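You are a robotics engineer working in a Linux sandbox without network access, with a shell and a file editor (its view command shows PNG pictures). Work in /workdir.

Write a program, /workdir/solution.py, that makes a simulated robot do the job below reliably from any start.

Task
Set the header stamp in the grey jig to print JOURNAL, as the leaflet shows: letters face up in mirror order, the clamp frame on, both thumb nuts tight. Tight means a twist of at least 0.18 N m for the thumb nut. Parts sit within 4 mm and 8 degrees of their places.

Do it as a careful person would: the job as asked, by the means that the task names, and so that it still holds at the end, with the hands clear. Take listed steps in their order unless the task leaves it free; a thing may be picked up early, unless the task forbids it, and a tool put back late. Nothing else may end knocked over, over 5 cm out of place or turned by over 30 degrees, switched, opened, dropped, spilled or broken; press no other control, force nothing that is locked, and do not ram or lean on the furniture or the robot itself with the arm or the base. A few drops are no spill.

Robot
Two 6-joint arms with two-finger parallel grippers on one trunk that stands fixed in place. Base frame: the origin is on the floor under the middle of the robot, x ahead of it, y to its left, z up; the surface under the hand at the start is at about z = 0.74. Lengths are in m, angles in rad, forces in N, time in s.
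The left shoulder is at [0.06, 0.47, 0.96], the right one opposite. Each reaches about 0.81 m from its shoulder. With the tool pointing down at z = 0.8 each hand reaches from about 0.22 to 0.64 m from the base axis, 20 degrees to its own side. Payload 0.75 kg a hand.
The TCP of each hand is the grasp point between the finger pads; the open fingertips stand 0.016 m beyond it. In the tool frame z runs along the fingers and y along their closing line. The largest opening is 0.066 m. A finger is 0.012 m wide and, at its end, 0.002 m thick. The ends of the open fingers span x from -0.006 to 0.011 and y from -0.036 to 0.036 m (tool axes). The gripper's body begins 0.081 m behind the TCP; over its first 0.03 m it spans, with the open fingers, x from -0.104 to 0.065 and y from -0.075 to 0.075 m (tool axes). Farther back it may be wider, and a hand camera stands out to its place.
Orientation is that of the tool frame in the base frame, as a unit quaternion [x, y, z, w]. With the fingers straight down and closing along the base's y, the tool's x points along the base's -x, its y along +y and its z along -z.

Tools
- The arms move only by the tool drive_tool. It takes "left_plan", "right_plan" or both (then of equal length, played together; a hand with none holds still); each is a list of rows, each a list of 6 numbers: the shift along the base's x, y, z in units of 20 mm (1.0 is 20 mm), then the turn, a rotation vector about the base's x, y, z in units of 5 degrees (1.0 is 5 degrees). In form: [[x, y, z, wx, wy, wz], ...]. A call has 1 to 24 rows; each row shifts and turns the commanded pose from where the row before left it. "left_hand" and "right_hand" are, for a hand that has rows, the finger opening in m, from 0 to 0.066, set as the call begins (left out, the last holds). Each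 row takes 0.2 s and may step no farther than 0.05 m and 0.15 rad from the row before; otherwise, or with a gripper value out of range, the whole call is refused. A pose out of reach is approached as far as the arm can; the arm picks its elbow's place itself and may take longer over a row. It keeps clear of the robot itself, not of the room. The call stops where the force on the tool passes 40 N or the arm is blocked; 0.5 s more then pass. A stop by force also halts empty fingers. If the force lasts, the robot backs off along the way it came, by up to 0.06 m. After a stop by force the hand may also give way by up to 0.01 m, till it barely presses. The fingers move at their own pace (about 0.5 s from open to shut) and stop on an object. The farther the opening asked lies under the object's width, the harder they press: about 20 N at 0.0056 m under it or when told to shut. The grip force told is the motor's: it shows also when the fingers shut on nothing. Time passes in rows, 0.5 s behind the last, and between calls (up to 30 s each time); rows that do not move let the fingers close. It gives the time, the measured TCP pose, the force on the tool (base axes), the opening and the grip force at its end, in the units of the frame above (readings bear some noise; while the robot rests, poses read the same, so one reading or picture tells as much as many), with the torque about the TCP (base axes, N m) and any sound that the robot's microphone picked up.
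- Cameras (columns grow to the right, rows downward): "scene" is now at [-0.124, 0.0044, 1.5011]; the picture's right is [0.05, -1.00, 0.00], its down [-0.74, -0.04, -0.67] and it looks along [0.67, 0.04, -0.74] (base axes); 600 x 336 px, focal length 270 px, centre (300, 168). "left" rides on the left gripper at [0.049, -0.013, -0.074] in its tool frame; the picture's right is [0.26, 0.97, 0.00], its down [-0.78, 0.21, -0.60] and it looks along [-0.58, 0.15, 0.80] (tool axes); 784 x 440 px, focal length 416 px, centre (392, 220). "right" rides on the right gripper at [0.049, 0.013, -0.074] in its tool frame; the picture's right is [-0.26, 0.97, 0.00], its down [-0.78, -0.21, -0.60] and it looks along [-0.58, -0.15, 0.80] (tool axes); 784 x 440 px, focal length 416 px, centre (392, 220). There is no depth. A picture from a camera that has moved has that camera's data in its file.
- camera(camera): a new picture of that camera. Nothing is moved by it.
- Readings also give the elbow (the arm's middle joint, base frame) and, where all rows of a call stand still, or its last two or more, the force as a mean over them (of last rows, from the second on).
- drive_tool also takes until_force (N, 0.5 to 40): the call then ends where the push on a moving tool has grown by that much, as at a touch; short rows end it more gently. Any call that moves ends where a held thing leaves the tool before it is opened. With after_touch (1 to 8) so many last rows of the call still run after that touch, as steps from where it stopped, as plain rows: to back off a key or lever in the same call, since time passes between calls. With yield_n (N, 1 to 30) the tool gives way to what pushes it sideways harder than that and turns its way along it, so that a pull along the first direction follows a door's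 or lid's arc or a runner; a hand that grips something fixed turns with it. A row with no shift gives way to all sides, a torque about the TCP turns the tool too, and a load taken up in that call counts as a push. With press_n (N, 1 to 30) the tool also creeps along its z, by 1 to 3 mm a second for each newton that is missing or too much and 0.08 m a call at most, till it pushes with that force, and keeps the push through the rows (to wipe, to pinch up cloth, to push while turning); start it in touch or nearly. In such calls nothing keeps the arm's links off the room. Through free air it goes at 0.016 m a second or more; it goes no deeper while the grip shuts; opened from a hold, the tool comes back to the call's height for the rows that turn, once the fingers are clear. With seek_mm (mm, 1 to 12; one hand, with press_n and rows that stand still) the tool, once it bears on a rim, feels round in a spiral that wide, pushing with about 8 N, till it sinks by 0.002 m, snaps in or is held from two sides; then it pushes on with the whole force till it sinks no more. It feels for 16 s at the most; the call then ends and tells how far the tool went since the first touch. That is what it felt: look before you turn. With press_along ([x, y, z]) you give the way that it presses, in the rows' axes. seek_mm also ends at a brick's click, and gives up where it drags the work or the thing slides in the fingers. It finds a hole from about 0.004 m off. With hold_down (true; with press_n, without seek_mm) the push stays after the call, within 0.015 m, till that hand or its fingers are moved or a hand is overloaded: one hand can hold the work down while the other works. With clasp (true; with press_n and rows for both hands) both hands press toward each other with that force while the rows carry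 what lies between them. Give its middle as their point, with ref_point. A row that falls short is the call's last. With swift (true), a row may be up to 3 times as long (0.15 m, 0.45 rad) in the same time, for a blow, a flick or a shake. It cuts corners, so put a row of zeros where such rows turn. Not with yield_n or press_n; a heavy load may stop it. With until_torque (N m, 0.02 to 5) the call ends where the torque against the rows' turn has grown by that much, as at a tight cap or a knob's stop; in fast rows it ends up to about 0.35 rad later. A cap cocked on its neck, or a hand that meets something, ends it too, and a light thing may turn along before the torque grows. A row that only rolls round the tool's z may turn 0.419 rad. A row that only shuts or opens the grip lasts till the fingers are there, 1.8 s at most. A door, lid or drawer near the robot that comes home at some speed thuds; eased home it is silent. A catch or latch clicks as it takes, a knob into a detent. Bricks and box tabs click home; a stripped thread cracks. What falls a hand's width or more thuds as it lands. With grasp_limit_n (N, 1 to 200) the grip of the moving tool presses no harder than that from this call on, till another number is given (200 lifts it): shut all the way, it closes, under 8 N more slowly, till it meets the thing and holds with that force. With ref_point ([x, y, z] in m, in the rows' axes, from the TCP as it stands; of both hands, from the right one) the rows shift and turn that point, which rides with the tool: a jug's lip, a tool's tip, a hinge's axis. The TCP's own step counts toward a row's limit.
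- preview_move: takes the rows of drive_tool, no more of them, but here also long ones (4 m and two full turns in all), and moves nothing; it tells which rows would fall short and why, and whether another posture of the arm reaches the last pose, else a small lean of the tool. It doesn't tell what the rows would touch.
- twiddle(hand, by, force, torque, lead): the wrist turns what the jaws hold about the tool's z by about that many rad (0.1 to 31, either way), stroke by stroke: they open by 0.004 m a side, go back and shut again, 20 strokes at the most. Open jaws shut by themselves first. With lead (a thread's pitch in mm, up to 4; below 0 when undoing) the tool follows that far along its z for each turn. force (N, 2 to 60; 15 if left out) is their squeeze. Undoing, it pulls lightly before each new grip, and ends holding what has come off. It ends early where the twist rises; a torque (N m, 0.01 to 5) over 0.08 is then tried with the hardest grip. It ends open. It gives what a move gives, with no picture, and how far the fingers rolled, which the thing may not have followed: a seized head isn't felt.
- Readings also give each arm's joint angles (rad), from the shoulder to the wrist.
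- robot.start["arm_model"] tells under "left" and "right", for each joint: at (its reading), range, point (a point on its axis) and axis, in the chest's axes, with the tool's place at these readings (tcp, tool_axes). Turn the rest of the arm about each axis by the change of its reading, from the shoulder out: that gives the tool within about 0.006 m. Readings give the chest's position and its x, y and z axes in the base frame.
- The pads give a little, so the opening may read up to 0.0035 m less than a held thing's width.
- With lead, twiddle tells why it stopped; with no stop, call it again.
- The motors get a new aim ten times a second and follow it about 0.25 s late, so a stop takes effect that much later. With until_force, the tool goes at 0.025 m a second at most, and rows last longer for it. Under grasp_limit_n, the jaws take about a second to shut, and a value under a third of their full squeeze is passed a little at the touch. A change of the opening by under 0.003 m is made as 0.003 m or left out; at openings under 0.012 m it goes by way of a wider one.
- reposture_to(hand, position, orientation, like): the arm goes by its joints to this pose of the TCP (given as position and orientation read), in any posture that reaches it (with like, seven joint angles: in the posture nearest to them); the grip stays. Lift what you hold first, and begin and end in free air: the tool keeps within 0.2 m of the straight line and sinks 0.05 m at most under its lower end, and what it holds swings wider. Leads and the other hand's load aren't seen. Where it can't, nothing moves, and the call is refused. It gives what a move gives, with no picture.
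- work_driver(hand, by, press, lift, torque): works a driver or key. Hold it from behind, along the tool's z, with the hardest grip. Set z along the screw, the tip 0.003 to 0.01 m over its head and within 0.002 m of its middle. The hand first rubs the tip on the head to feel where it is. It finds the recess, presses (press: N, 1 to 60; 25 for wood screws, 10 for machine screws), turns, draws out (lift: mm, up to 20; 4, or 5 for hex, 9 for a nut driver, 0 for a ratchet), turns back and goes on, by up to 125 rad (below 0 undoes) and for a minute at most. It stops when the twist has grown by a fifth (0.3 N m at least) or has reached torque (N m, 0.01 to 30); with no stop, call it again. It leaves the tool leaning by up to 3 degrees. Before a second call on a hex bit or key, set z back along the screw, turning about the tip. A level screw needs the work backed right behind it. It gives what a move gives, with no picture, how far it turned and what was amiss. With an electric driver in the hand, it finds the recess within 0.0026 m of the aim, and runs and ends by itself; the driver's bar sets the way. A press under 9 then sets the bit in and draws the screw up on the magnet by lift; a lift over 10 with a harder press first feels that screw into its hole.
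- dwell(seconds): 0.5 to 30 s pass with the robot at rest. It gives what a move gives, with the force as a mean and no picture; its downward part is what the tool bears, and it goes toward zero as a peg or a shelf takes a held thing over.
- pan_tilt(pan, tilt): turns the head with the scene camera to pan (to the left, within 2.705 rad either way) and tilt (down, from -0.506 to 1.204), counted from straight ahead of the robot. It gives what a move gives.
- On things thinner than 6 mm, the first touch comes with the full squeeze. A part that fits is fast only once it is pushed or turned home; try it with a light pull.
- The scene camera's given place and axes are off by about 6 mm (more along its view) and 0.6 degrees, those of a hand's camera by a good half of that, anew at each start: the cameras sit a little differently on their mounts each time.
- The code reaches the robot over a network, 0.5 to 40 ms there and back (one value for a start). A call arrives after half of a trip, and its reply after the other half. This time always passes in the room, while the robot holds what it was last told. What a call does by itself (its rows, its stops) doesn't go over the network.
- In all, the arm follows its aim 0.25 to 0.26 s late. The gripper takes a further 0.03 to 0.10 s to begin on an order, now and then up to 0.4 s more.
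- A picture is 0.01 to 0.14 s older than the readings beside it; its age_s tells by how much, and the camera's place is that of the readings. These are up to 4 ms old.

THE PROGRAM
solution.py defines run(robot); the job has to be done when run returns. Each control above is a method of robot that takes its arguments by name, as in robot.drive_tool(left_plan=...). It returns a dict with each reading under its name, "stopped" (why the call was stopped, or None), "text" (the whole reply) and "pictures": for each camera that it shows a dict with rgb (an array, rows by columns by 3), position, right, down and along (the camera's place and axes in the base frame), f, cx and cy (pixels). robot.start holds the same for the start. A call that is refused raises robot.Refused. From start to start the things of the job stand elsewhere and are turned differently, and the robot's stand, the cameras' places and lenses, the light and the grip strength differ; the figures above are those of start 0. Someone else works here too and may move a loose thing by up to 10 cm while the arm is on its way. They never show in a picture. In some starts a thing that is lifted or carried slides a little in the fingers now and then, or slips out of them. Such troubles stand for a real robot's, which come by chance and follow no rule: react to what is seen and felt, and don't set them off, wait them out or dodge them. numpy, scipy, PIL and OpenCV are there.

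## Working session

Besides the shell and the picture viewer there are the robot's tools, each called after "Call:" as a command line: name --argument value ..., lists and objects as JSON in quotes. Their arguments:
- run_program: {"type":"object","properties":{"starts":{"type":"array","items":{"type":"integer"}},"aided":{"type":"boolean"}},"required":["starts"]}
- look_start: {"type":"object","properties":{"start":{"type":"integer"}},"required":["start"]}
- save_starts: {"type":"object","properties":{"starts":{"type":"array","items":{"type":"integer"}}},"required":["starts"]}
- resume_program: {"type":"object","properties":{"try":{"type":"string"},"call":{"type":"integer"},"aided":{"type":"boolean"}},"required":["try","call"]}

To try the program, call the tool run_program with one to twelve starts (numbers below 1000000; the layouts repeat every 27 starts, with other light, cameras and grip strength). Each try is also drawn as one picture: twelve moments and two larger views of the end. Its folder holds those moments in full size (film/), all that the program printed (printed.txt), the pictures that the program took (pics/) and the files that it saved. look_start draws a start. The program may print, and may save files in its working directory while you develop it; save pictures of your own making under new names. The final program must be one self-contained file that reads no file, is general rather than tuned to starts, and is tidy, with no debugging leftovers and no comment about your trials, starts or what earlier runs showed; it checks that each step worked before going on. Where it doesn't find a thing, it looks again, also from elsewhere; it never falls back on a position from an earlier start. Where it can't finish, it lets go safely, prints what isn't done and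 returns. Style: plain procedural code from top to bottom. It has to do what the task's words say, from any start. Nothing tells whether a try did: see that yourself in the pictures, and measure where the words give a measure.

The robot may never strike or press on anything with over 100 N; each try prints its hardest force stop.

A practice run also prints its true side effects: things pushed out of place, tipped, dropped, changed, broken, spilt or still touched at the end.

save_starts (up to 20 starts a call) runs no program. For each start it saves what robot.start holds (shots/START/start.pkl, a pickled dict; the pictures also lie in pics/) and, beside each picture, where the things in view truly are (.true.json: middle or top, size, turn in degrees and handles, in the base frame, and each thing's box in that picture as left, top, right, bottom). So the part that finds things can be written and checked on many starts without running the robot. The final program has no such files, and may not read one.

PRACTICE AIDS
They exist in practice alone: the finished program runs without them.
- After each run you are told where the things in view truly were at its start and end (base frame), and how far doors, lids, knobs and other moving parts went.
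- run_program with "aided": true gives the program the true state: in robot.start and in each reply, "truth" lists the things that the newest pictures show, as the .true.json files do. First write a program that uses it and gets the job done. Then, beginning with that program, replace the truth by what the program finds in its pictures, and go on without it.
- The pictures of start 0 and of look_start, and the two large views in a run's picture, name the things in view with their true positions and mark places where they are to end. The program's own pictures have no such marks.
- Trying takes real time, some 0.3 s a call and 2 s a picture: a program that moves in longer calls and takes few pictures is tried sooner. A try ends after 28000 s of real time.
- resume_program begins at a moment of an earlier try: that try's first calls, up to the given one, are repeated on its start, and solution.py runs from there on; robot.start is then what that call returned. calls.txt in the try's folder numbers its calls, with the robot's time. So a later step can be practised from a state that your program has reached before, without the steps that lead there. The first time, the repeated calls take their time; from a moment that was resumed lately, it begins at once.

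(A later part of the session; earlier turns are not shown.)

```bash
cd /workdir && cut -c1-190 runs/015_start22/log.txt | head -230
```

```text
[1 4s]     travel left True [300. 400. 980.] miss -0.0 -0.7 -1.1 0.0 0.0 -0.1 gap 66.0
[2 6s]     travel right True [ 300. -400.  980.] miss -1.0 0.0 2.1 0.0 -0.0 -0.3 gap 66.0
[4 8s]  scan ['475.0 -84.0 740.0 0.0 0.0 0.0', '475.0 -35.0 740.0 0.0 0.0 0.0', '480.0 -140.0 740.0 0.0 0.0 8.0']
[5 14s]     travel left True [358.  -5. 940.] miss -0.4 -1.2 -1.2 0.6 0.3 0.0 gap 66.0
[6 14s]   stamp left True score 0.88 alike 0.00 n 607 seen-model 4.1 5.8 3.8 0.5 -3.2 2.1 rest 0.0 -0.0 -0.0 -0.0 -0.0 -0.0
[7 17s]     travel left True [346. -37. 922.] miss -0.3 0.3 -2.7 0.3 0.1 -0.1 gap 66.0
[8 17s]   stamp left True score 0.89 alike 0.00 n 431 seen-model -3.8 -0.4 -0.1 -0.3 0.0 -0.1 rest -0.1 -0.0 0.0 -0.1 -0.0 -0.1
[9 22s]     travel left True [426.   8. 874.] miss 0.0 0.3 1.2 0.1 0.2 -0.0 gap 66.0
[10 22s]   stamp left True score 0.92 alike 0.00 n 557 seen-model 0.0 0.3 -0.2 0.1 0.1 -0.0 rest -0.0 -0.0 -0.0 0.0 0.0 -0.0
[12 29s]     travel left True [465. -13. 851.] miss -1.7 2.4 -0.2 0.9 0.4 -0.3 gap 66.0
[13 29s]   stamp left True score 0.95 alike 0.00 n 309 seen-model 1.7 1.2 0.1 0.3 -0.2 0.1 rest 0.3 0.2 0.1 0.2 -0.3 -0.0
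[15 36s]     travel left True [437. -15. 837.] miss -0.0 -2.7 0.9 0.4 0.4 0.1 gap 66.0
[16 36s]   stamp left True score 0.90 alike 0.00 n 549 seen-model 0.0 -0.1 0.0 0.0 -0.2 0.1 rest 0.0 -0.0 0.0 0.0 -0.1 0.1
[17 40s]     travel left True [404. -27. 844.] miss -0.0 1.9 -0.9 -0.0 0.2 -0.1 gap 66.0
[18 40s]   stamp left True score 0.89 alike 0.00 n 436 seen-model 0.8 0.4 0.2 -0.2 -0.2 0.0 rest 0.3 0.2 0.1 -0.1 -0.2 0.0
[19 44s]     travel left True [300. 400. 980.] miss 2.4 -0.5 4.3 0.0 -0.2 -0.0 gap 66.0
[20 47s]     travel right True [ 366. -139.  964.] miss 2.8 -0.9 -1.2 -0.2 -0.1 0.1 gap 66.0
[21 47s]   stamp right True score 0.88 alike 0.00 n 618 seen-model -3.5 9.7 -0.9 1.4 2.8 -1.7 rest -0.0 -0.0 0.0 -0.0 0.1 -0.0
[22 51s]     travel right True [379. -78. 938.] miss -0.8 0.2 -3.6 -0.1 0.1 -0.0 gap 66.0
[23 51s]   stamp right True score 0.88 alike 0.00 n 471 seen-model 3.3 0.3 0.2 0.2 -0.2 -0.1 rest 0.0 0.0 -0.0 0.0 -0.0 -0.0
[24 56s]     travel right True [ 448. -160.  886.] miss 0.4 -0.7 2.3 -0.1 0.1 0.1 gap 66.0
[25 56s]   stamp right True score 0.84 alike 0.00 n 561 seen-model -0.5 -0.8 -0.1 0.0 0.5 0.0 rest -0.2 -0.1 0.1 -0.0 0.2 0.0
[27 64s]     travel right True [ 474. -146.  850.] miss 0.7 0.3 1.0 -0.1 -0.2 0.1 gap 66.0
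[28 64s]   stamp right True score 0.92 alike 0.00 n 315 seen-model -0.3 0.8 0.8 0.4 -0.1 0.1 rest -0.0 0.1 0.3 0.2 0.1 0.0
[30 71s]     travel right True [ 454. -158.  837.] miss -1.1 -0.9 -0.1 -0.1 -0.1 -0.4 gap 66.0
[31 71s]   stamp right True score 0.89 alike 0.00 n 543 seen-model 0.0 0.0 0.0 0.1 -0.1 -0.0 rest 0.0 0.0 -0.0 0.0 -0.0 -0.0
[32 75s]     travel right True [ 411. -132.  843.] miss -0.5 1.1 -1.1 -0.0 -0.0 -0.0 gap 66.0
[33 75s]   stamp right True score 0.89 alike 0.00 n 397 seen-model -0.4 0.7 0.0 0.1 0.1 -0.1 rest -0.2 0.2 -0.0 0.0 0.1 -0.0
[33 75s] STAMP True 462.9 -82.6 740.0 0.0 0.0 0.5 [array([ 13.37,  -3.11,  -4.87, -57.98,  29.97,  46.76,   3.33,   1.66,   0.46,  -1.23,  -3.09,   1.25,   0.83,  -2.29,   1.24]), array([ 17
[34 79s]     travel right True [ 300. -400.  980.] miss -0.4 -1.4 2.1 0.0 -0.4 0.2 gap 66.0
[36 80s]  scan ['589.0 -112.6 748.0 0.0 0.0 -27.0', '652.0 7.4 748.0 0.0 0.0 -27.0', '575.0 17.4 748.0 0.0 0.0 43.0']
[37 93s]     travel right True [ 495. -115.  902.] miss 0.6 1.1 -0.8 -0.1 0.2 -0.3 gap 66.0
[38 93s]   refind frame True score 0.95 alike 0.87 n 325 moved -4.8 0.2 5.5 -0.1 0.1 0.9 | truth-est [1.8 2.4 0.5] yaw 0.1 tilt 0
[39 97s]     travel right True [ 300. -400.  980.] miss 0.8 -0.5 1.5 -0.1 -0.1 0.1 gap 66.0
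[42 102s]     travel right True [ 447. -341.  903.] miss 0.9 -0.4 -1.3 0.2 0.1 0.0 gap 66.0
[43 102s]   noticed O 496.3 -327.9 743.1 -0.0 -0.1 15.7 | truth-est [1.7 2.9 0.4] yaw 0.3 tilt 0
[43 102s]   noticed U 560.1 -309.5 742.4 -0.1 -0.1 16.0 | truth-est [0.9 1.5 1.1] yaw -0.0 tilt 0
[43 102s]   noticed R 510.5 -376.2 742.2 -0.1 -0.1 16.0 | truth-est [0.6 2.1 1.3] yaw -0.0 tilt 0
[44 108s]     travel right True [ 484. -434.  903.] miss -2.5 1.3 -0.2 0.2 -0.1 0.0 gap 66.0
[46 112s]     travel right True [ 322. -191.  903.] miss 0.1 0.6 -0.2 0.1 0.1 -0.0 gap 66.0
[47 112s]   stamp right True score 0.82 alike 0.00 n 141 seen-model -0.7 1.1 -0.2 0.2 0.1 0.1 rest -0.1 0.1 -0.3 0.1 0.1 0.1
[48 116s]     travel right True [ 300. -400.  980.] miss -0.1 -0.2 1.8 0.2 -0.3 -0.1 gap 66.0
[49 120s]     travel left True [416. 243. 904.] miss -1.1 -1.4 -0.1 -0.1 0.2 -0.1 gap 66.0
[50 120s]   noticed J 366.5 151.6 743.2 0.0 -0.2 7.7 | truth-est [1.5 4.4 0.3] yaw -0.7 tilt 0
[50 120s]   noticed N 432.4 160.8 743.6 0.0 -0.2 8.2 | truth-est [ 0.6  4.2 -0.1] yaw -1.2 tilt 0
[50 120s]   noticed L 425.5 210.7 743.1 -0.0 -0.2 8.3 | truth-est [1.5 3.3 0.4] yaw -1.3 tilt 0
[50 120s]   noticed first nut 549.3 121.6 740.3 -0.1 -0.1 -0.0 | truth-est [-0.3  3.4 -0.8] yaw -80.0 tilt 0
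[51 127s]     travel left True [298. 198. 904.] miss 1.3 0.1 -1.4 -0.1 -0.3 -0.0 gap 66.0
[52 127s]   noticed A 360.4 203.9 743.3 0.0 -0.1 7.7 | truth-est [0.7 2.1 0.2] yaw -0.7 tilt 0
[53 131s]     travel left True [300. 159. 904.] miss -0.9 -1.0 0.5 0.4 -0.1 0.0 gap 66.0
[54 131s]   stamp left True score 0.94 alike 0.00 n 157 seen-model 2.4 0.5 0.7 0.1 -0.0 -0.2 rest -0.0 -0.0 0.1 0.0 0.1 -0.1
[55 136s]     travel left True [502. 106. 900.] miss -0.7 2.3 -4.3 0.2 0.2 0.1 gap 66.0
[57 139s]     travel left True [582.  70. 847.] miss -1.5 -1.4 0.4 0.0 0.8 -0.2 gap 66.0
[59 143s]     travel left True [432.  42. 890.] miss 2.6 1.3 1.4 0.3 -0.2 0.2 gap 66.0
[60 143s]   stamp left True score 0.82 alike 0.00 n 426 seen-model 0.3 -0.4 0.7 -0.0 -0.1 -0.0 rest 0.3 -0.3 0.5 0.0 -0.2 -0.0
[60 143s] PART J real 170s cpu 36s
[60 143s]  plan J left cost 7.0 final False w 20.0 tool in part [-0.  0. 36.] z [ 0. -0. -1.] x [-0.  1. -0.] to 365.0 -5.0 740.0 0.0 0.0 0.0
[61 149s]     travel left True [366. 152. 830.] miss -0.2 -0.1 3.2 -0.1 0.2 -0.2 gap 66.0
[62 149s]   stamp left True score 0.92 alike 0.00 n 233 seen-model 0.9 0.2 -0.0 0.1 -0.1 -0.0 rest 0.4 0.2 -0.1 0.1 -0.1 -0.0
[62 149s]   refind J True score 0.88 alike 0.88 n 129 moved 0.3 2.5 0.3 0.1 0.0 -0.1 | truth-est [1.3 2.  0. ] yaw -0.6 tilt 0
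[63 152s]       miss 0.6 -1.0 0.5 -0.0 0.1 -0.2
[63 152s]    line_up True 0.6 -1.0 0.5 -0.0 0.1 -0.2 z 7.5
[64 153s]    sink 0.5 -1.5 -0.1 -0.0 0.1 -0.2 in stamp -96.5 234.9 3.4 0.1 -0.1 7.4
[65 154s]    fingers 0 -> 18.7 force 32.7
[65 154s]  plan left left cost 7.0 final False w 20.0 tool in part [ 0.2 -1.7 35.5] z [ 0. -0. -1.] x [ 0.  1. -0.] to 365.0 -5.0 740.0 0.0 0.0 0.0
[66 158s]     travel left True [365.  -7. 801.] miss -1.4 0.8 -1.5 0.2 0.2 0.0 gap 18.7
[67 158s]   stamp left True score 0.87 alike 0.00 n 121 seen-model 0.2 0.3 -0.2 0.1 -0.1 -0.1 rest 0.2 0.2 -0.2 0.1 -0.1 -0.1
[67 158s]   grip True score 0.68 alike 0.85 n 75 moved 0.5 -0.6 0.7 -0.3 0.1 -0.3 gap 18.7 | truth-est [0.9 2.7 0.3] yaw 0.3 tilt 0
[68 160s]       miss 0.6 -0.0 -1.4 -0.1 -0.0 0.1
[68 160s]    line_up True 0.6 -0.1 -1.4 -0.1 -0.0 0.1 z 5.0
[69 161s]    sink -0.2 0.4 0.2 -0.1 -0.1 0.0 in stamp -99.0 77.7 -0.8 -0.1 -0.1 -0.0
[70 162s]    fingers 35.0 -> 34.8 force 0.0
[71 164s]     travel left True [365.  -7. 801.] miss 1.2 -0.4 0.3 -0.0 -0.1 -0.1 gap 34.8
[72 165s]    fingers 66.0 -> 65.8 force 0.2
[73 165s]   stamp left True score 0.88 alike 0.00 n 149 seen-model 0.4 0.2 -0.1 0.1 -0.0 0.1 rest 0.3 0.2 -0.1 0.1 -0.1 0.1
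[73 165s]   refind J True score 0.78 alike 0.91 n 120 moved -0.0 -0.2 -0.1 -0.0 -0.2 0.7 | truth-est [1.2 2.9 1.5] yaw -0.7 tilt 0
[73 165s]  SEATED J False -99.0 128.5 -31.0 -0.1 -0.3 0.7 in stamp -99.0 77.6 -1.0 -0.1 -0.3 0.7
[73 165s]  plan J right cost 0.0 final True w 20.0 tool in part [-0. -0. 36.] z [ 0.  0. -1.] x [-0. -1. -0.] to 463.9 -133.4 770.0 0.0 0.0 0.0
[74 171s]     travel left True [300. 400. 980.] miss 0.2 0.6 1.7 -0.1 -0.4 -0.1 gap 65.8
[75 175s]     travel right True [364.  -5. 830.] miss 0.9 -0.8 -1.2 -0.3 -0.1 -0.2 gap 66.0
[76 175s]   stamp right True score 0.84 alike 0.00 n 179 seen-model 0.4 -0.1 0.8 0.0 0.1 0.1 rest -0.0 -0.2 0.5 0.0 0.1 0.1
[76 175s]   refind J True score 0.79 alike 0.92 n 121 moved -0.3 0.7 0.7 0.3 0.2 -0.3 | truth-est [1.5 2.3 0.8] yaw -0.4 tilt 0
[77 177s]       miss 0.7 0.0 -1.9 -0.1 -0.2 0.1
[77 177s]    line_up True 0.8 -0.0 -1.9 -0.1 -0.2 0.1 z 3.7
[78 178s]    sink 0.1 -1.1 -1.8 -0.2 0.1 0.1 in stamp -99.3 76.8 -2.1 -0.0 0.0 0.5
[79 179s]    fingers 0 -> 18.7 force 33.1
[79 179s]  plan right right cost 0.0 final True w 20.0 tool in part [ 0.2 -1.2 33.8] z [-0.   -0.01 -1.  ] x [ 0. -1.  0.] to 464.0 -133.0 770.0 0.0 0.0 0.0
[80 182s]     travel right True [ 464. -134.  859.] miss -1.6 0.3 0.3 -0.3 0.0 -0.0 gap 18.7
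[81 182s]   stamp right True score 0.90 alike 0.00 n 209 seen-model -0.2 -0.0 -0.5 0.1 0.1 0.1 rest -0.1 0.0 -0.4 0.1 0.1 0.0
[81 182s]   grip True score 0.81 alike 0.79 n 58 moved 0.1 0.2 0.2 -0.6 0.0 0.0 gap 18.7 | truth-est [1.6 2.4 1.2] yaw 0.0 tilt 0
[82 184s]       miss 1.4 -0.3 0.7 -0.1 0.1 -0.1
[82 184s]    line_up True 1.4 -0.4 0.7 -0.1 0.1 -0.1 z 67.0
[83 186s]       miss 0.5 -0.9 0.8 -0.2 0.2 0.0
[84 188s]       miss -0.2 0.5 -1.4 -0.0 0.0 0.3
[84 188s]    line_up True -0.2 0.5 -1.4 -0.0 0.0 0.3 z 41.0
[85 189s]    sink -0.4 -0.1 1.4 0.1 -0.2 0.2 in stamp -0.4 -47.5 30.9 0.1 -0.2 0.2
[86 190s]    swing 3 [ 0.  -6.4  0. ] in stamp -1.3 -50.8 29.2 -0.9 -0.2 0.1
[87 191s]    swing 1 [ 0.  -3.3  0. ] in stamp -1.2 -50.7 29.1 -0.9 -0.2 0.1
[88 192s]    fingers 35.0 -> 34.8 force 0.1
[89 194s]     travel right True [ 464. -134.  859.] miss 0.0 -1.9 -1.3 -0.2 0.3 -0.0 gap 34.8
[90 195s]    fingers 66.0 -> 65.8 force 0.1
[91 195s]   stamp right True score 0.89 alike 0.00 n 464 seen-model -0.2 -0.1 -0.1 0.1 -0.7 0.0 rest -0.1 -0.1 -0.1 0.1 -0.7 0.0
[91 195s]   refind J True score 0.76 alike 0.92 n 107 moved 0.1 -0.8 0.6 0.3 0.3 -0.1 | truth-est [ 1.2  2.5 -0.3] yaw -0.0 tilt 0
[91 195s]  SEATED J True -0.9 -0.5 -0.2 -0.6 0.1 0.0 in stamp -0.9 -51.4 29.8 -0.6 0.1 0.0
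[91 195s] DONE J True
[91 195s] PART O real 234s cpu 46s
[91 195s]  plan O right cost 0.7 final True w 20.0 tool in part [-0.  4. 36.] z [ 0.   -0.09 -1.  ] x [-0.   1.  -0.1] to 463.7 -118.3 770.0 0.0 0.0 -0.0
[93 202s]     travel right True [ 494. -320.  831.] miss -0.3 1.6 2.2 -0.1 0.1 -0.1 gap 65.8
[94 202s]   refind O True score 0.89 alike 0.85 n 130 moved 0.3 0.4 0.1 0.1 0.1 -0.2 | truth-est [1.3 2.5 0.3] yaw 0.5 tilt 0
[95 204s]       miss 0.0 -0.1 -0.2 -0.1 0.2 -0.1
[95 204s]    line_up True -0.1 -0.2 -0.2 -0.1 0.2 -0.1 z 7.2
[96 205s]    sink -1.4 -0.3 -1.8 -0.3 0.5 -0.1 in stamp 31.7 -245.5 1.4 -0.2 0.6 15.4
[97 206s]    fingers 0 -> 18.7 force 32.5
[97 206s]  plan right right cost 0.1 final True w 20.0 tool in part [ 0.8  3.7 34.1] z [-0.   -0.09 -1.  ] x [ 0.   1.  -0.1] to 463.7 -118.3 770.0 0.0 0.0 -0.0
[98 210s]     travel right True [ 464. -115.  859.] miss 0.1 -0.3 -2.1 -0.1 0.1 0.2 gap 18.7
[99 210s]   grip True score 0.71 alike 0.81 n 76 moved 0.4 -0.4 0.1 0.4 0.5 -0.3 gap 18.7 | truth-est [1.7 2.1 0.6] yaw 0.2 tilt 0
[100 211s]       miss -0.1 -0.6 1.1 -0.1 0.2 0.1
[100 211s]    line_up True -0.2 -0.6 1.1 -0.1 0.2 0.1 z 67.0
[101 213s]       miss 1.1 -0.7 -0.0 -0.0 0.2 -0.1
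[102 214s]       miss 0.1 0.4 0.6 -0.0 0.2 -0.1
[102 214s]    line_up True 0.0 0.4 0.6 -0.0 0.2 -0.1 z 41.0
[103 216s]    sink 0.5 1.5 5.5 0.2 0.0 0.0 in stamp 0.5 -30.9 35.0 0.2 0.0 0.0
[104 220s]    swing 16 [2. 0. 0.] in stamp 0.5 -33.6 29.1 -0.2 -0.0 0.1
[105 221s]    swing 3 [-0.  -5.3  0. ] in stamp -0.4 -34.9 29.4 -1.0 -0.1 0.1
[106 221s]    swing 1 [-0.  -1.3  0. ] in stamp -0.4 -35.0 29.3 -1.0 -0.1 0.1
[107 222s]    fingers 35.0 -> 34.8 force 0.0
[108 225s]     travel right True [ 464. -115.  859.] miss 0.2 0.5 -4.5 -0.4 0.1 0.0 gap 34.8
[109 226s]    fingers 66.0 -> 65.8 force 0.1
[110 226s]   stamp right True score 0.86 alike 0.00 n 219 seen-model 0.0 -0.0 0.3 0.4 0.4 0.0 rest -0.0 -0.0 0.2 0.3 0.3 0.0
[110 226s]   refind O True score 0.84 alike 0.86 n 127 moved 0.4 -0.0 0.7 0.5 0.0 0.7 | truth-est [ 1.3  2.2 -0.5] yaw 0.2 tilt 0
[110 226s]   refind J True score 0.69 alike 0.75 n 88 moved -0.3 -0.0 -0.1 0.2 0.1 0.1 | truth-est [ 2.5  2.6 -0.1] yaw -0.1 tilt 0
[110 226s]  SEATED O True -0.1 0.9 -0.0 -0.4 -0.1 0.8 in stamp -0.1 -35.1 30.0 -0.4 -0.1 0.8
[110 226s] DONE O True
[110 226s] PART U real 276s cpu 48s
[110 226s]  plan U right cost 1.2 final True w 20.0 tool in part [-0.  5. 36.] z [ 0.   -0.09 -1.  ] x [-0.   1.  -0.1] to 463.8 -100.2 770.0 0.0 0.0 -0.0
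[111 229s]     travel right True [ 557. -300.  830.] miss -1.2 0.6 4.1 0.2 -0.3 0.0 gap 65.8
[112 229s]   refind U True score 0.89 alike 0.83 n 129 moved -0.0 -0.5 0.3 0.0 0.0 -0.6 | truth-est [1.  2.  0.7] yaw 0.5 tilt 0
[113 231s]       miss -0.3 -2.0 -1.9 0.0 0.4 -0.1
[114 233s]       miss -0.0 0.3 1.0 0.2 -0.0 0.2
[114 233s]    line_up True 0.0 0.4 1.0 0.2 -0.0 0.2 z 6.8
[115 234s]    sink 0.5 0.8 1.2 0.3 -0.1 0.2 in stamp 96.8 -226.9 3.9 0.2 -0.2 15.7
[116 235s]    fingers 0 -> 18.7 force 33.3
[116 235s]  plan right right cost 0.1 final True w 20.0 tool in part [ 0.4  5.3 36.6] z [-0.   -0.09 -1.  ] x [ 0.   1.  -0.1] to 463.8 -100.2 770.0 0.0 0.0 -0.0
[117 239s]     travel right True [464. -95. 862.] miss 1.5 -0.5 0.2 -0.1 -0.2 0.0 gap 18.7
[118 239s]   stamp right True score 0.84 alike 0.00 n 134 seen-model -0.2 -0.0 -0.1 0.1 0.2 0.0 rest -0.1 -0.0 -0.0 0.1 0.1 0.0
[118 239s]   grip True score 0.55 alike 0.38 n 80 moved 0.1 0.3 -0.3 0.4 0.2 -0.2 gap 18.7 | truth-est [ 1.5  2.6 -1.4] yaw 0.1 tilt 2
[119 241s]       miss -1.4 -0.0 1.3 -0.1 0.2 0.1
[119 241s]    line_up True -1.5 -0.0 1.3 -0.1 0.2 0.1 z 67.0
[120 242s]       miss 0.4 0.5 1.3 0.1 -0.0 -0.0
[120 242s]    line_up True 0.4 0.5 1.3 0.1 -0.0 -0.0 z 41.0
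[121 243s]    sink 0.3 0.3 2.1 0.2 -0.2 0.1 in stamp 0.3 -14.2 31.6 0.2 -0.2 0.1
[122 244s]    swing 3 [-0.  -7.6  0. ] in stamp -0.4 -19.3 31.6 -1.2 -0.2 -0.0
[123 245s]    swing 1 [-0.  -5.1  0. ] in stamp -0.4 -19.5 31.5 -1.4 -0.2 -0.0
[124 246s]    fingers 35.0 -> 34.8 force 0.1
[125 248s]     travel right True [464. -95. 862.] miss 0.4 -2.8 -5.7 -0.4 0.3 -0.0 gap 34.8
[126 249s]    fingers 66.0 -> 65.8 force 0.0
[127 249s]   stamp right True score 0.86 alike 0.00 n 245 seen-model -0.2 -0.1 0.2 0.2 0.2 0.0 rest -0.1 -0.1 0.2 0.2 0.2 0.0
[127 249s]   refind U True score 0.80 alike 0.84 n 133 moved 0.0 0.0 -1.4 0.0 0.1 0.5 | truth-est [ 1.7  2.4 -0.6] yaw -0.4 tilt 0
[127 249s]   refind O True score 0.90 alike 0.86 n 90 moved -0.3 -0.9 -0.0 0.5 -0.0 -0.5 | truth-est [ 1.6  2.3 -0.4] yaw -0.2 tilt 0
[127 249s]  SEATED U True -0.4 -0.6 0.1 -1.3 -0.1 0.4 in stamp -0.4 -19.4 30.1 -1.3 -0.1 0.4
[127 249s] DONE U True
[127 249s] PART R real 307s cpu 51s
[127 249s]  plan R right cost 1.4 final True w 20.0 tool in part [-0.  3. 36.] z [ 0.   -0.09 -1.  ] x [-0.   1.  -0.1] to 463.7 -85.0 770.0 0.0 0.0 -0.0
[128 253s]     travel right True [ 508. -369.  831.] miss 0.6 3.9 5.8 0.5 -0.3 -0.1 gap 65.8
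[129 253s]   refind R True score 0.88 alike 0.85 n 127 moved -0.5 0.2 0.2 0.2 0.1 -0.4 | truth-est [1.  2.  1.1] yaw 0.4 tilt 0
[130 255s]       miss -2.0 -1.2 -0.4 0.1 -0.0 0.1
[131 257s]       miss -1.6 0.6 -2.2 0.1 0.5 -0.0
[132 258s]       miss 0.5 1.1 1.4 0.0 0.1 0.1
[132 258s]    line_up True 0.4 1.1 1.4 0.0 0.1 0.1 z 6.4
[133 259s]    sink 0.6 1.0 1.5 0.2 -0.1 0.0 in stamp 46.9 -292.5 4.0 0.3 -0.2 15.7
[134 260s]    fingers 0 -> 18.7 force 33.3
[134 260s]  plan right right cost 0.2 final True w 20.0 tool in part [ 0.6  3.6 37.2] z [ 0.   -0.08 -1.  ] x [ 0.   1.  -0.1] to 463.7 -85.0 770.0 0.0 0.0 -0.0
[135 265s]     travel right True [464. -81. 862.] miss -1.6 -1.8 -5.4 -0.4 0.2 0.0 gap 18.7
[136 265s]   stamp right True score 0.84 alike 0.00 n 143 seen-model -0.2 -0.0 0.1 -0.0 0.1 0.1 rest -0.2 -0.0 0.1 -0.0 0.1 0.1
[136 265s]   grip True score 0.69 alike 0.80 n 80 moved 0.3 0.1 -0.1 0.5 0.1 -0.4 gap 18.7 | truth-est [1.6 3.  0.9] yaw 0.4 tilt 1
[137 267s]       miss 2.2 0.4 1.5 -0.0 -0.1 -0.1
[138 268s]       miss 0.1 0.7 0.4 -0.2 0.1 0.1
[138 268s]    line_up True 0.0 0.6 0.5 -0.2 0.1 0.1 z 67.0
[139 270s]       miss -0.4 -0.1 1.6 0.0 0.1 -0.0
[139 270s]    line_up True -0.5 -0.1 1.6 0.0 0.1 -0.0 z 41.0
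[140 271s]    sink -0.2 0.2 2.4 0.1 -0.0 0.0 in stamp -0.2 1.1 31.9 0.1 -0.0 0.0
[141 272s]    swing 3 [-0.  -6.7  0. ] in stamp -1.2 -3.5 29.8 -1.2 -0.2 0.1
[142 273s]    swing 1 [-0.  -4.6  0. ] in stamp -1.3 -3.5 29.8 -1.2 -0.2 0.1
[143 274s]    fingers 35.0 -> 34.8 force 0.1
[144 276s]     travel right True [464. -81. 862.] miss -1.6 -0.3 -2.1 0.0 -0.1 -0.0 gap 34.8
[145 277s]    fingers 66.0 -> 65.8 force 0.0
[146 277s]   stamp right True score 0.84 alike 0.00 n 260 seen-model -0.2 0.3 0.1 0.2 0.2 0.1 rest -0.1 0.2 0.2 0.2 0.1 0.1
[146 277s]   refind R True score 0.84 alike 0.84 n 137 moved 1.5 2.0 0.9 1.1 -0.0 0.5 | truth-est [ 1.1  1.9 -1.2] yaw 0.3 tilt 0
[146 277s]   refind U True score 0.82 alike 0.86 n 99 moved 0.1 0.2 -0.3 0.1 0.3 0.3 | truth-est [ 1.5  3.2 -0.3] yaw 0.3 tilt 0
[146 277s]  SEATED R True 0.2 1.1 0.7 -0.0 -0.2 0.7 in stamp 0.2 -1.5 30.7 -0.0 -0.2 0.7
[146 277s] DONE R True
[146 277s] PART N real 344s cpu 55s
[146 277s]  plan N left cost 8.3 final False w 20.0 tool in part [-0.  0. 36.] z [ 0. -0. -1.] x [-0.  1. -0.] to 365.0 -5.0 740.0 0.0 0.0 30.0
[147 284s]     travel right True [ 300. -400.  980.] miss 1.4 -1.1 6.3 0.1 -0.0 0.0 gap 65.8
[148 288s]     travel left True [432. 161. 830.] miss -1.4 -1.3 -0.5 0.5 0.2 0.0 gap 65.8
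[149 288s]   stamp left True score 0.84 alike 0.00 n 256 seen-model 0.8 -0.2 0.8 0.0 -0.5 0.2 rest 0.7 -0.1 0.6 0.0 -0.5 0.2
[149 288s]   refind N False score 0.15 alike 0.26 n 160 moved -2.2 -5.4 1.1 0.6 -0.1 -1.0 | truth-est [-3.1 58.8 -1.1] yaw -0.2 tilt 0
[150 293s]     travel left True [300. 400. 980.] miss 0.3 1.0 1.2 0.2 -0.4 -0.1 gap 65.8
[153 298s]     travel left True [418. 158. 904.] miss 1.0 -0.6 -1.8 0.1 0.0 -0.1 gap 65.8
[155 301s]     travel left True [304. 195. 904.] miss -1.0 1.1 2.1 -0.1 -0.2 0.1 gap 65.8
[156 301s]   noticed N 355.8 174.4 742.7 -0.0 -0.1 7.8 | truth-est [1.2 2.6 0.8] yaw -0.8 tilt 0
[156 301s]  plan N left cost 8.3 final False w 20.0 tool in part [-0.  0. 36.] z [ 0. -0. -1.] x [-0.  1. -0.] to 365.0 -5.0 740.0 0.0 0.0 30.0
[157 307s]     travel left True [356. 174. 830.] miss 1.0 -0.8 -1.1 0.3 0.2 -0.1 gap 65.8
[158 307s]   stamp left True score 0.86 alike 0.00 n 133 seen-model 0.3 0.1 0.5 -0.0 -0.2 -0.1 rest 0.1 0.1 0.4 -0.0 -0.1 -0.1
[158 307s]   refind N True score 0.90 alike 0.87 n 160 moved 0.4 -0.0 0.7 0.1 -0.2 -0.4 | truth-est [0.8 2.6 0.1] yaw -0.4 tilt 0
[159 310s]       miss -0.3 -0.3 -0.4 -0.1 -0.1 0.1
[159 310s]    line_up True -0.3 -0.4 -0.4 -0.1 -0.1 0.1 z 7.4
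[160 310s]    sink -1.0 0.0 -1.3 0.1 0.1 0.1 in stamp -108.7 256.7 2.1 0.2 -0.2 7.5
[161 311s]    fingers 0 -> 18.7 force 33.1
[161 311s]  plan left left cost 7.3 final False w 20.0 tool in part [-0.8  0.1 34.4] z [-0.  0. -1.] x [-0.  1.  0.] to 365.0 -5.0 740.0 0.0 0.0 30.0
[162 315s]     travel left True [364.  -5. 799.] miss -1.2 1.9 -0.7 0.2 0.2 -0.2 gap 18.7
[163 315s]   grip True score 0.80 alike 0.79 n 91 moved -0.3 -0.3 0.2 -0.1 -0.1 -0.1 gap 18.7 | truth-est [0.6 2.4 1. ] yaw 0.3 tilt 0
[164 317s]       miss 0.3 0.0 -1.5 0.1 0.2 0.1
[164 317s]    line_up True 0.2 0.1 -1.5 0.1 0.2 0.1 z 5.0
[165 318s]    sink 0.0 -0.2 0.2 0.0 0.2 0.2 in stamp -98.9 77.1 -0.8 0.0 0.2 30.2
[166 319s]    fingers 35.0 -> 34.8 force 0.1
[167 321s]     travel left True [364.  -5. 799.] miss 0.3 -0.2 -0.7 -0.0 0.1 0.1 gap 34.8
[168 322s]    fingers 66.0 -> 65.8 force 0.1
[169 322s]   stamp left True score 0.84 alike 0.00 n 211 seen-model 0.2 0.3 0.0 0.1 -0.2 0.2 rest 0.3 0.2 -0.0 0.1 -0.2 0.2
[169 322s]   refind N True score 0.87 alike 0.92 n 157 moved -0.2 0.1 0.2 0.1 -0.4 0.4 | truth-est [1.3 2.1 1.2] yaw 0.4 tilt 0
[169 322s]  SEATED N False -99.1 62.5 -30.7 0.0 -0.3 30.6 in stamp -99.1 77.2 -0.7 0.0 -0.3 30.6
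[169 322s]  plan N right cost 1.3 final True w 20.0 tool in part [-0.  2. 36.] z [ 0. -0. -1.] x [-0.  1. -0.] to 463.9 -67.6 770.0 0.0 0.0 -0.0
[170 328s]     travel left True [300. 400. 980.] miss -0.0 -0.4 2.6 0.1 -0.5 0.0 gap 65.8
[171 331s]     travel right True [363.  -3. 830.] miss -1.5 -3.3 -6.9 -0.5 0.5 -0.2 gap 65.8
[172 331s]   stamp right True score 0.78 alike 0.00 n 209 seen-model -0.0 -0.1 0.4 -0.2 -0.2 -0.1 rest -0.0 -0.1 0.2 -0.2 -0.1 -0.1
[172 331s]   refind N True score 0.84 alike 0.89 n 154 moved -0.2 -0.1 -0.0 0.2 0.1 0.1 | truth-est [1.4 2.3 1.2] yaw 0.4 tilt 0
[172 331s]   noticed second nut 357.7 -226.5 741.0 -0.0 -0.0 -0.0 | truth-est [ 1.3 -0.5 -1.5] yaw 79.0 tilt 0
[173 335s]       miss 0.7 3.6 4.4 0.5 -0.3 0.1
[174 337s]       miss 0.6 -0.7 -0.3 -0.0 0.2 0.0
[174 337s]    line_up True 0.4 -0.7 -0.3 -0.0 0.2 0.0 z 3.3
```

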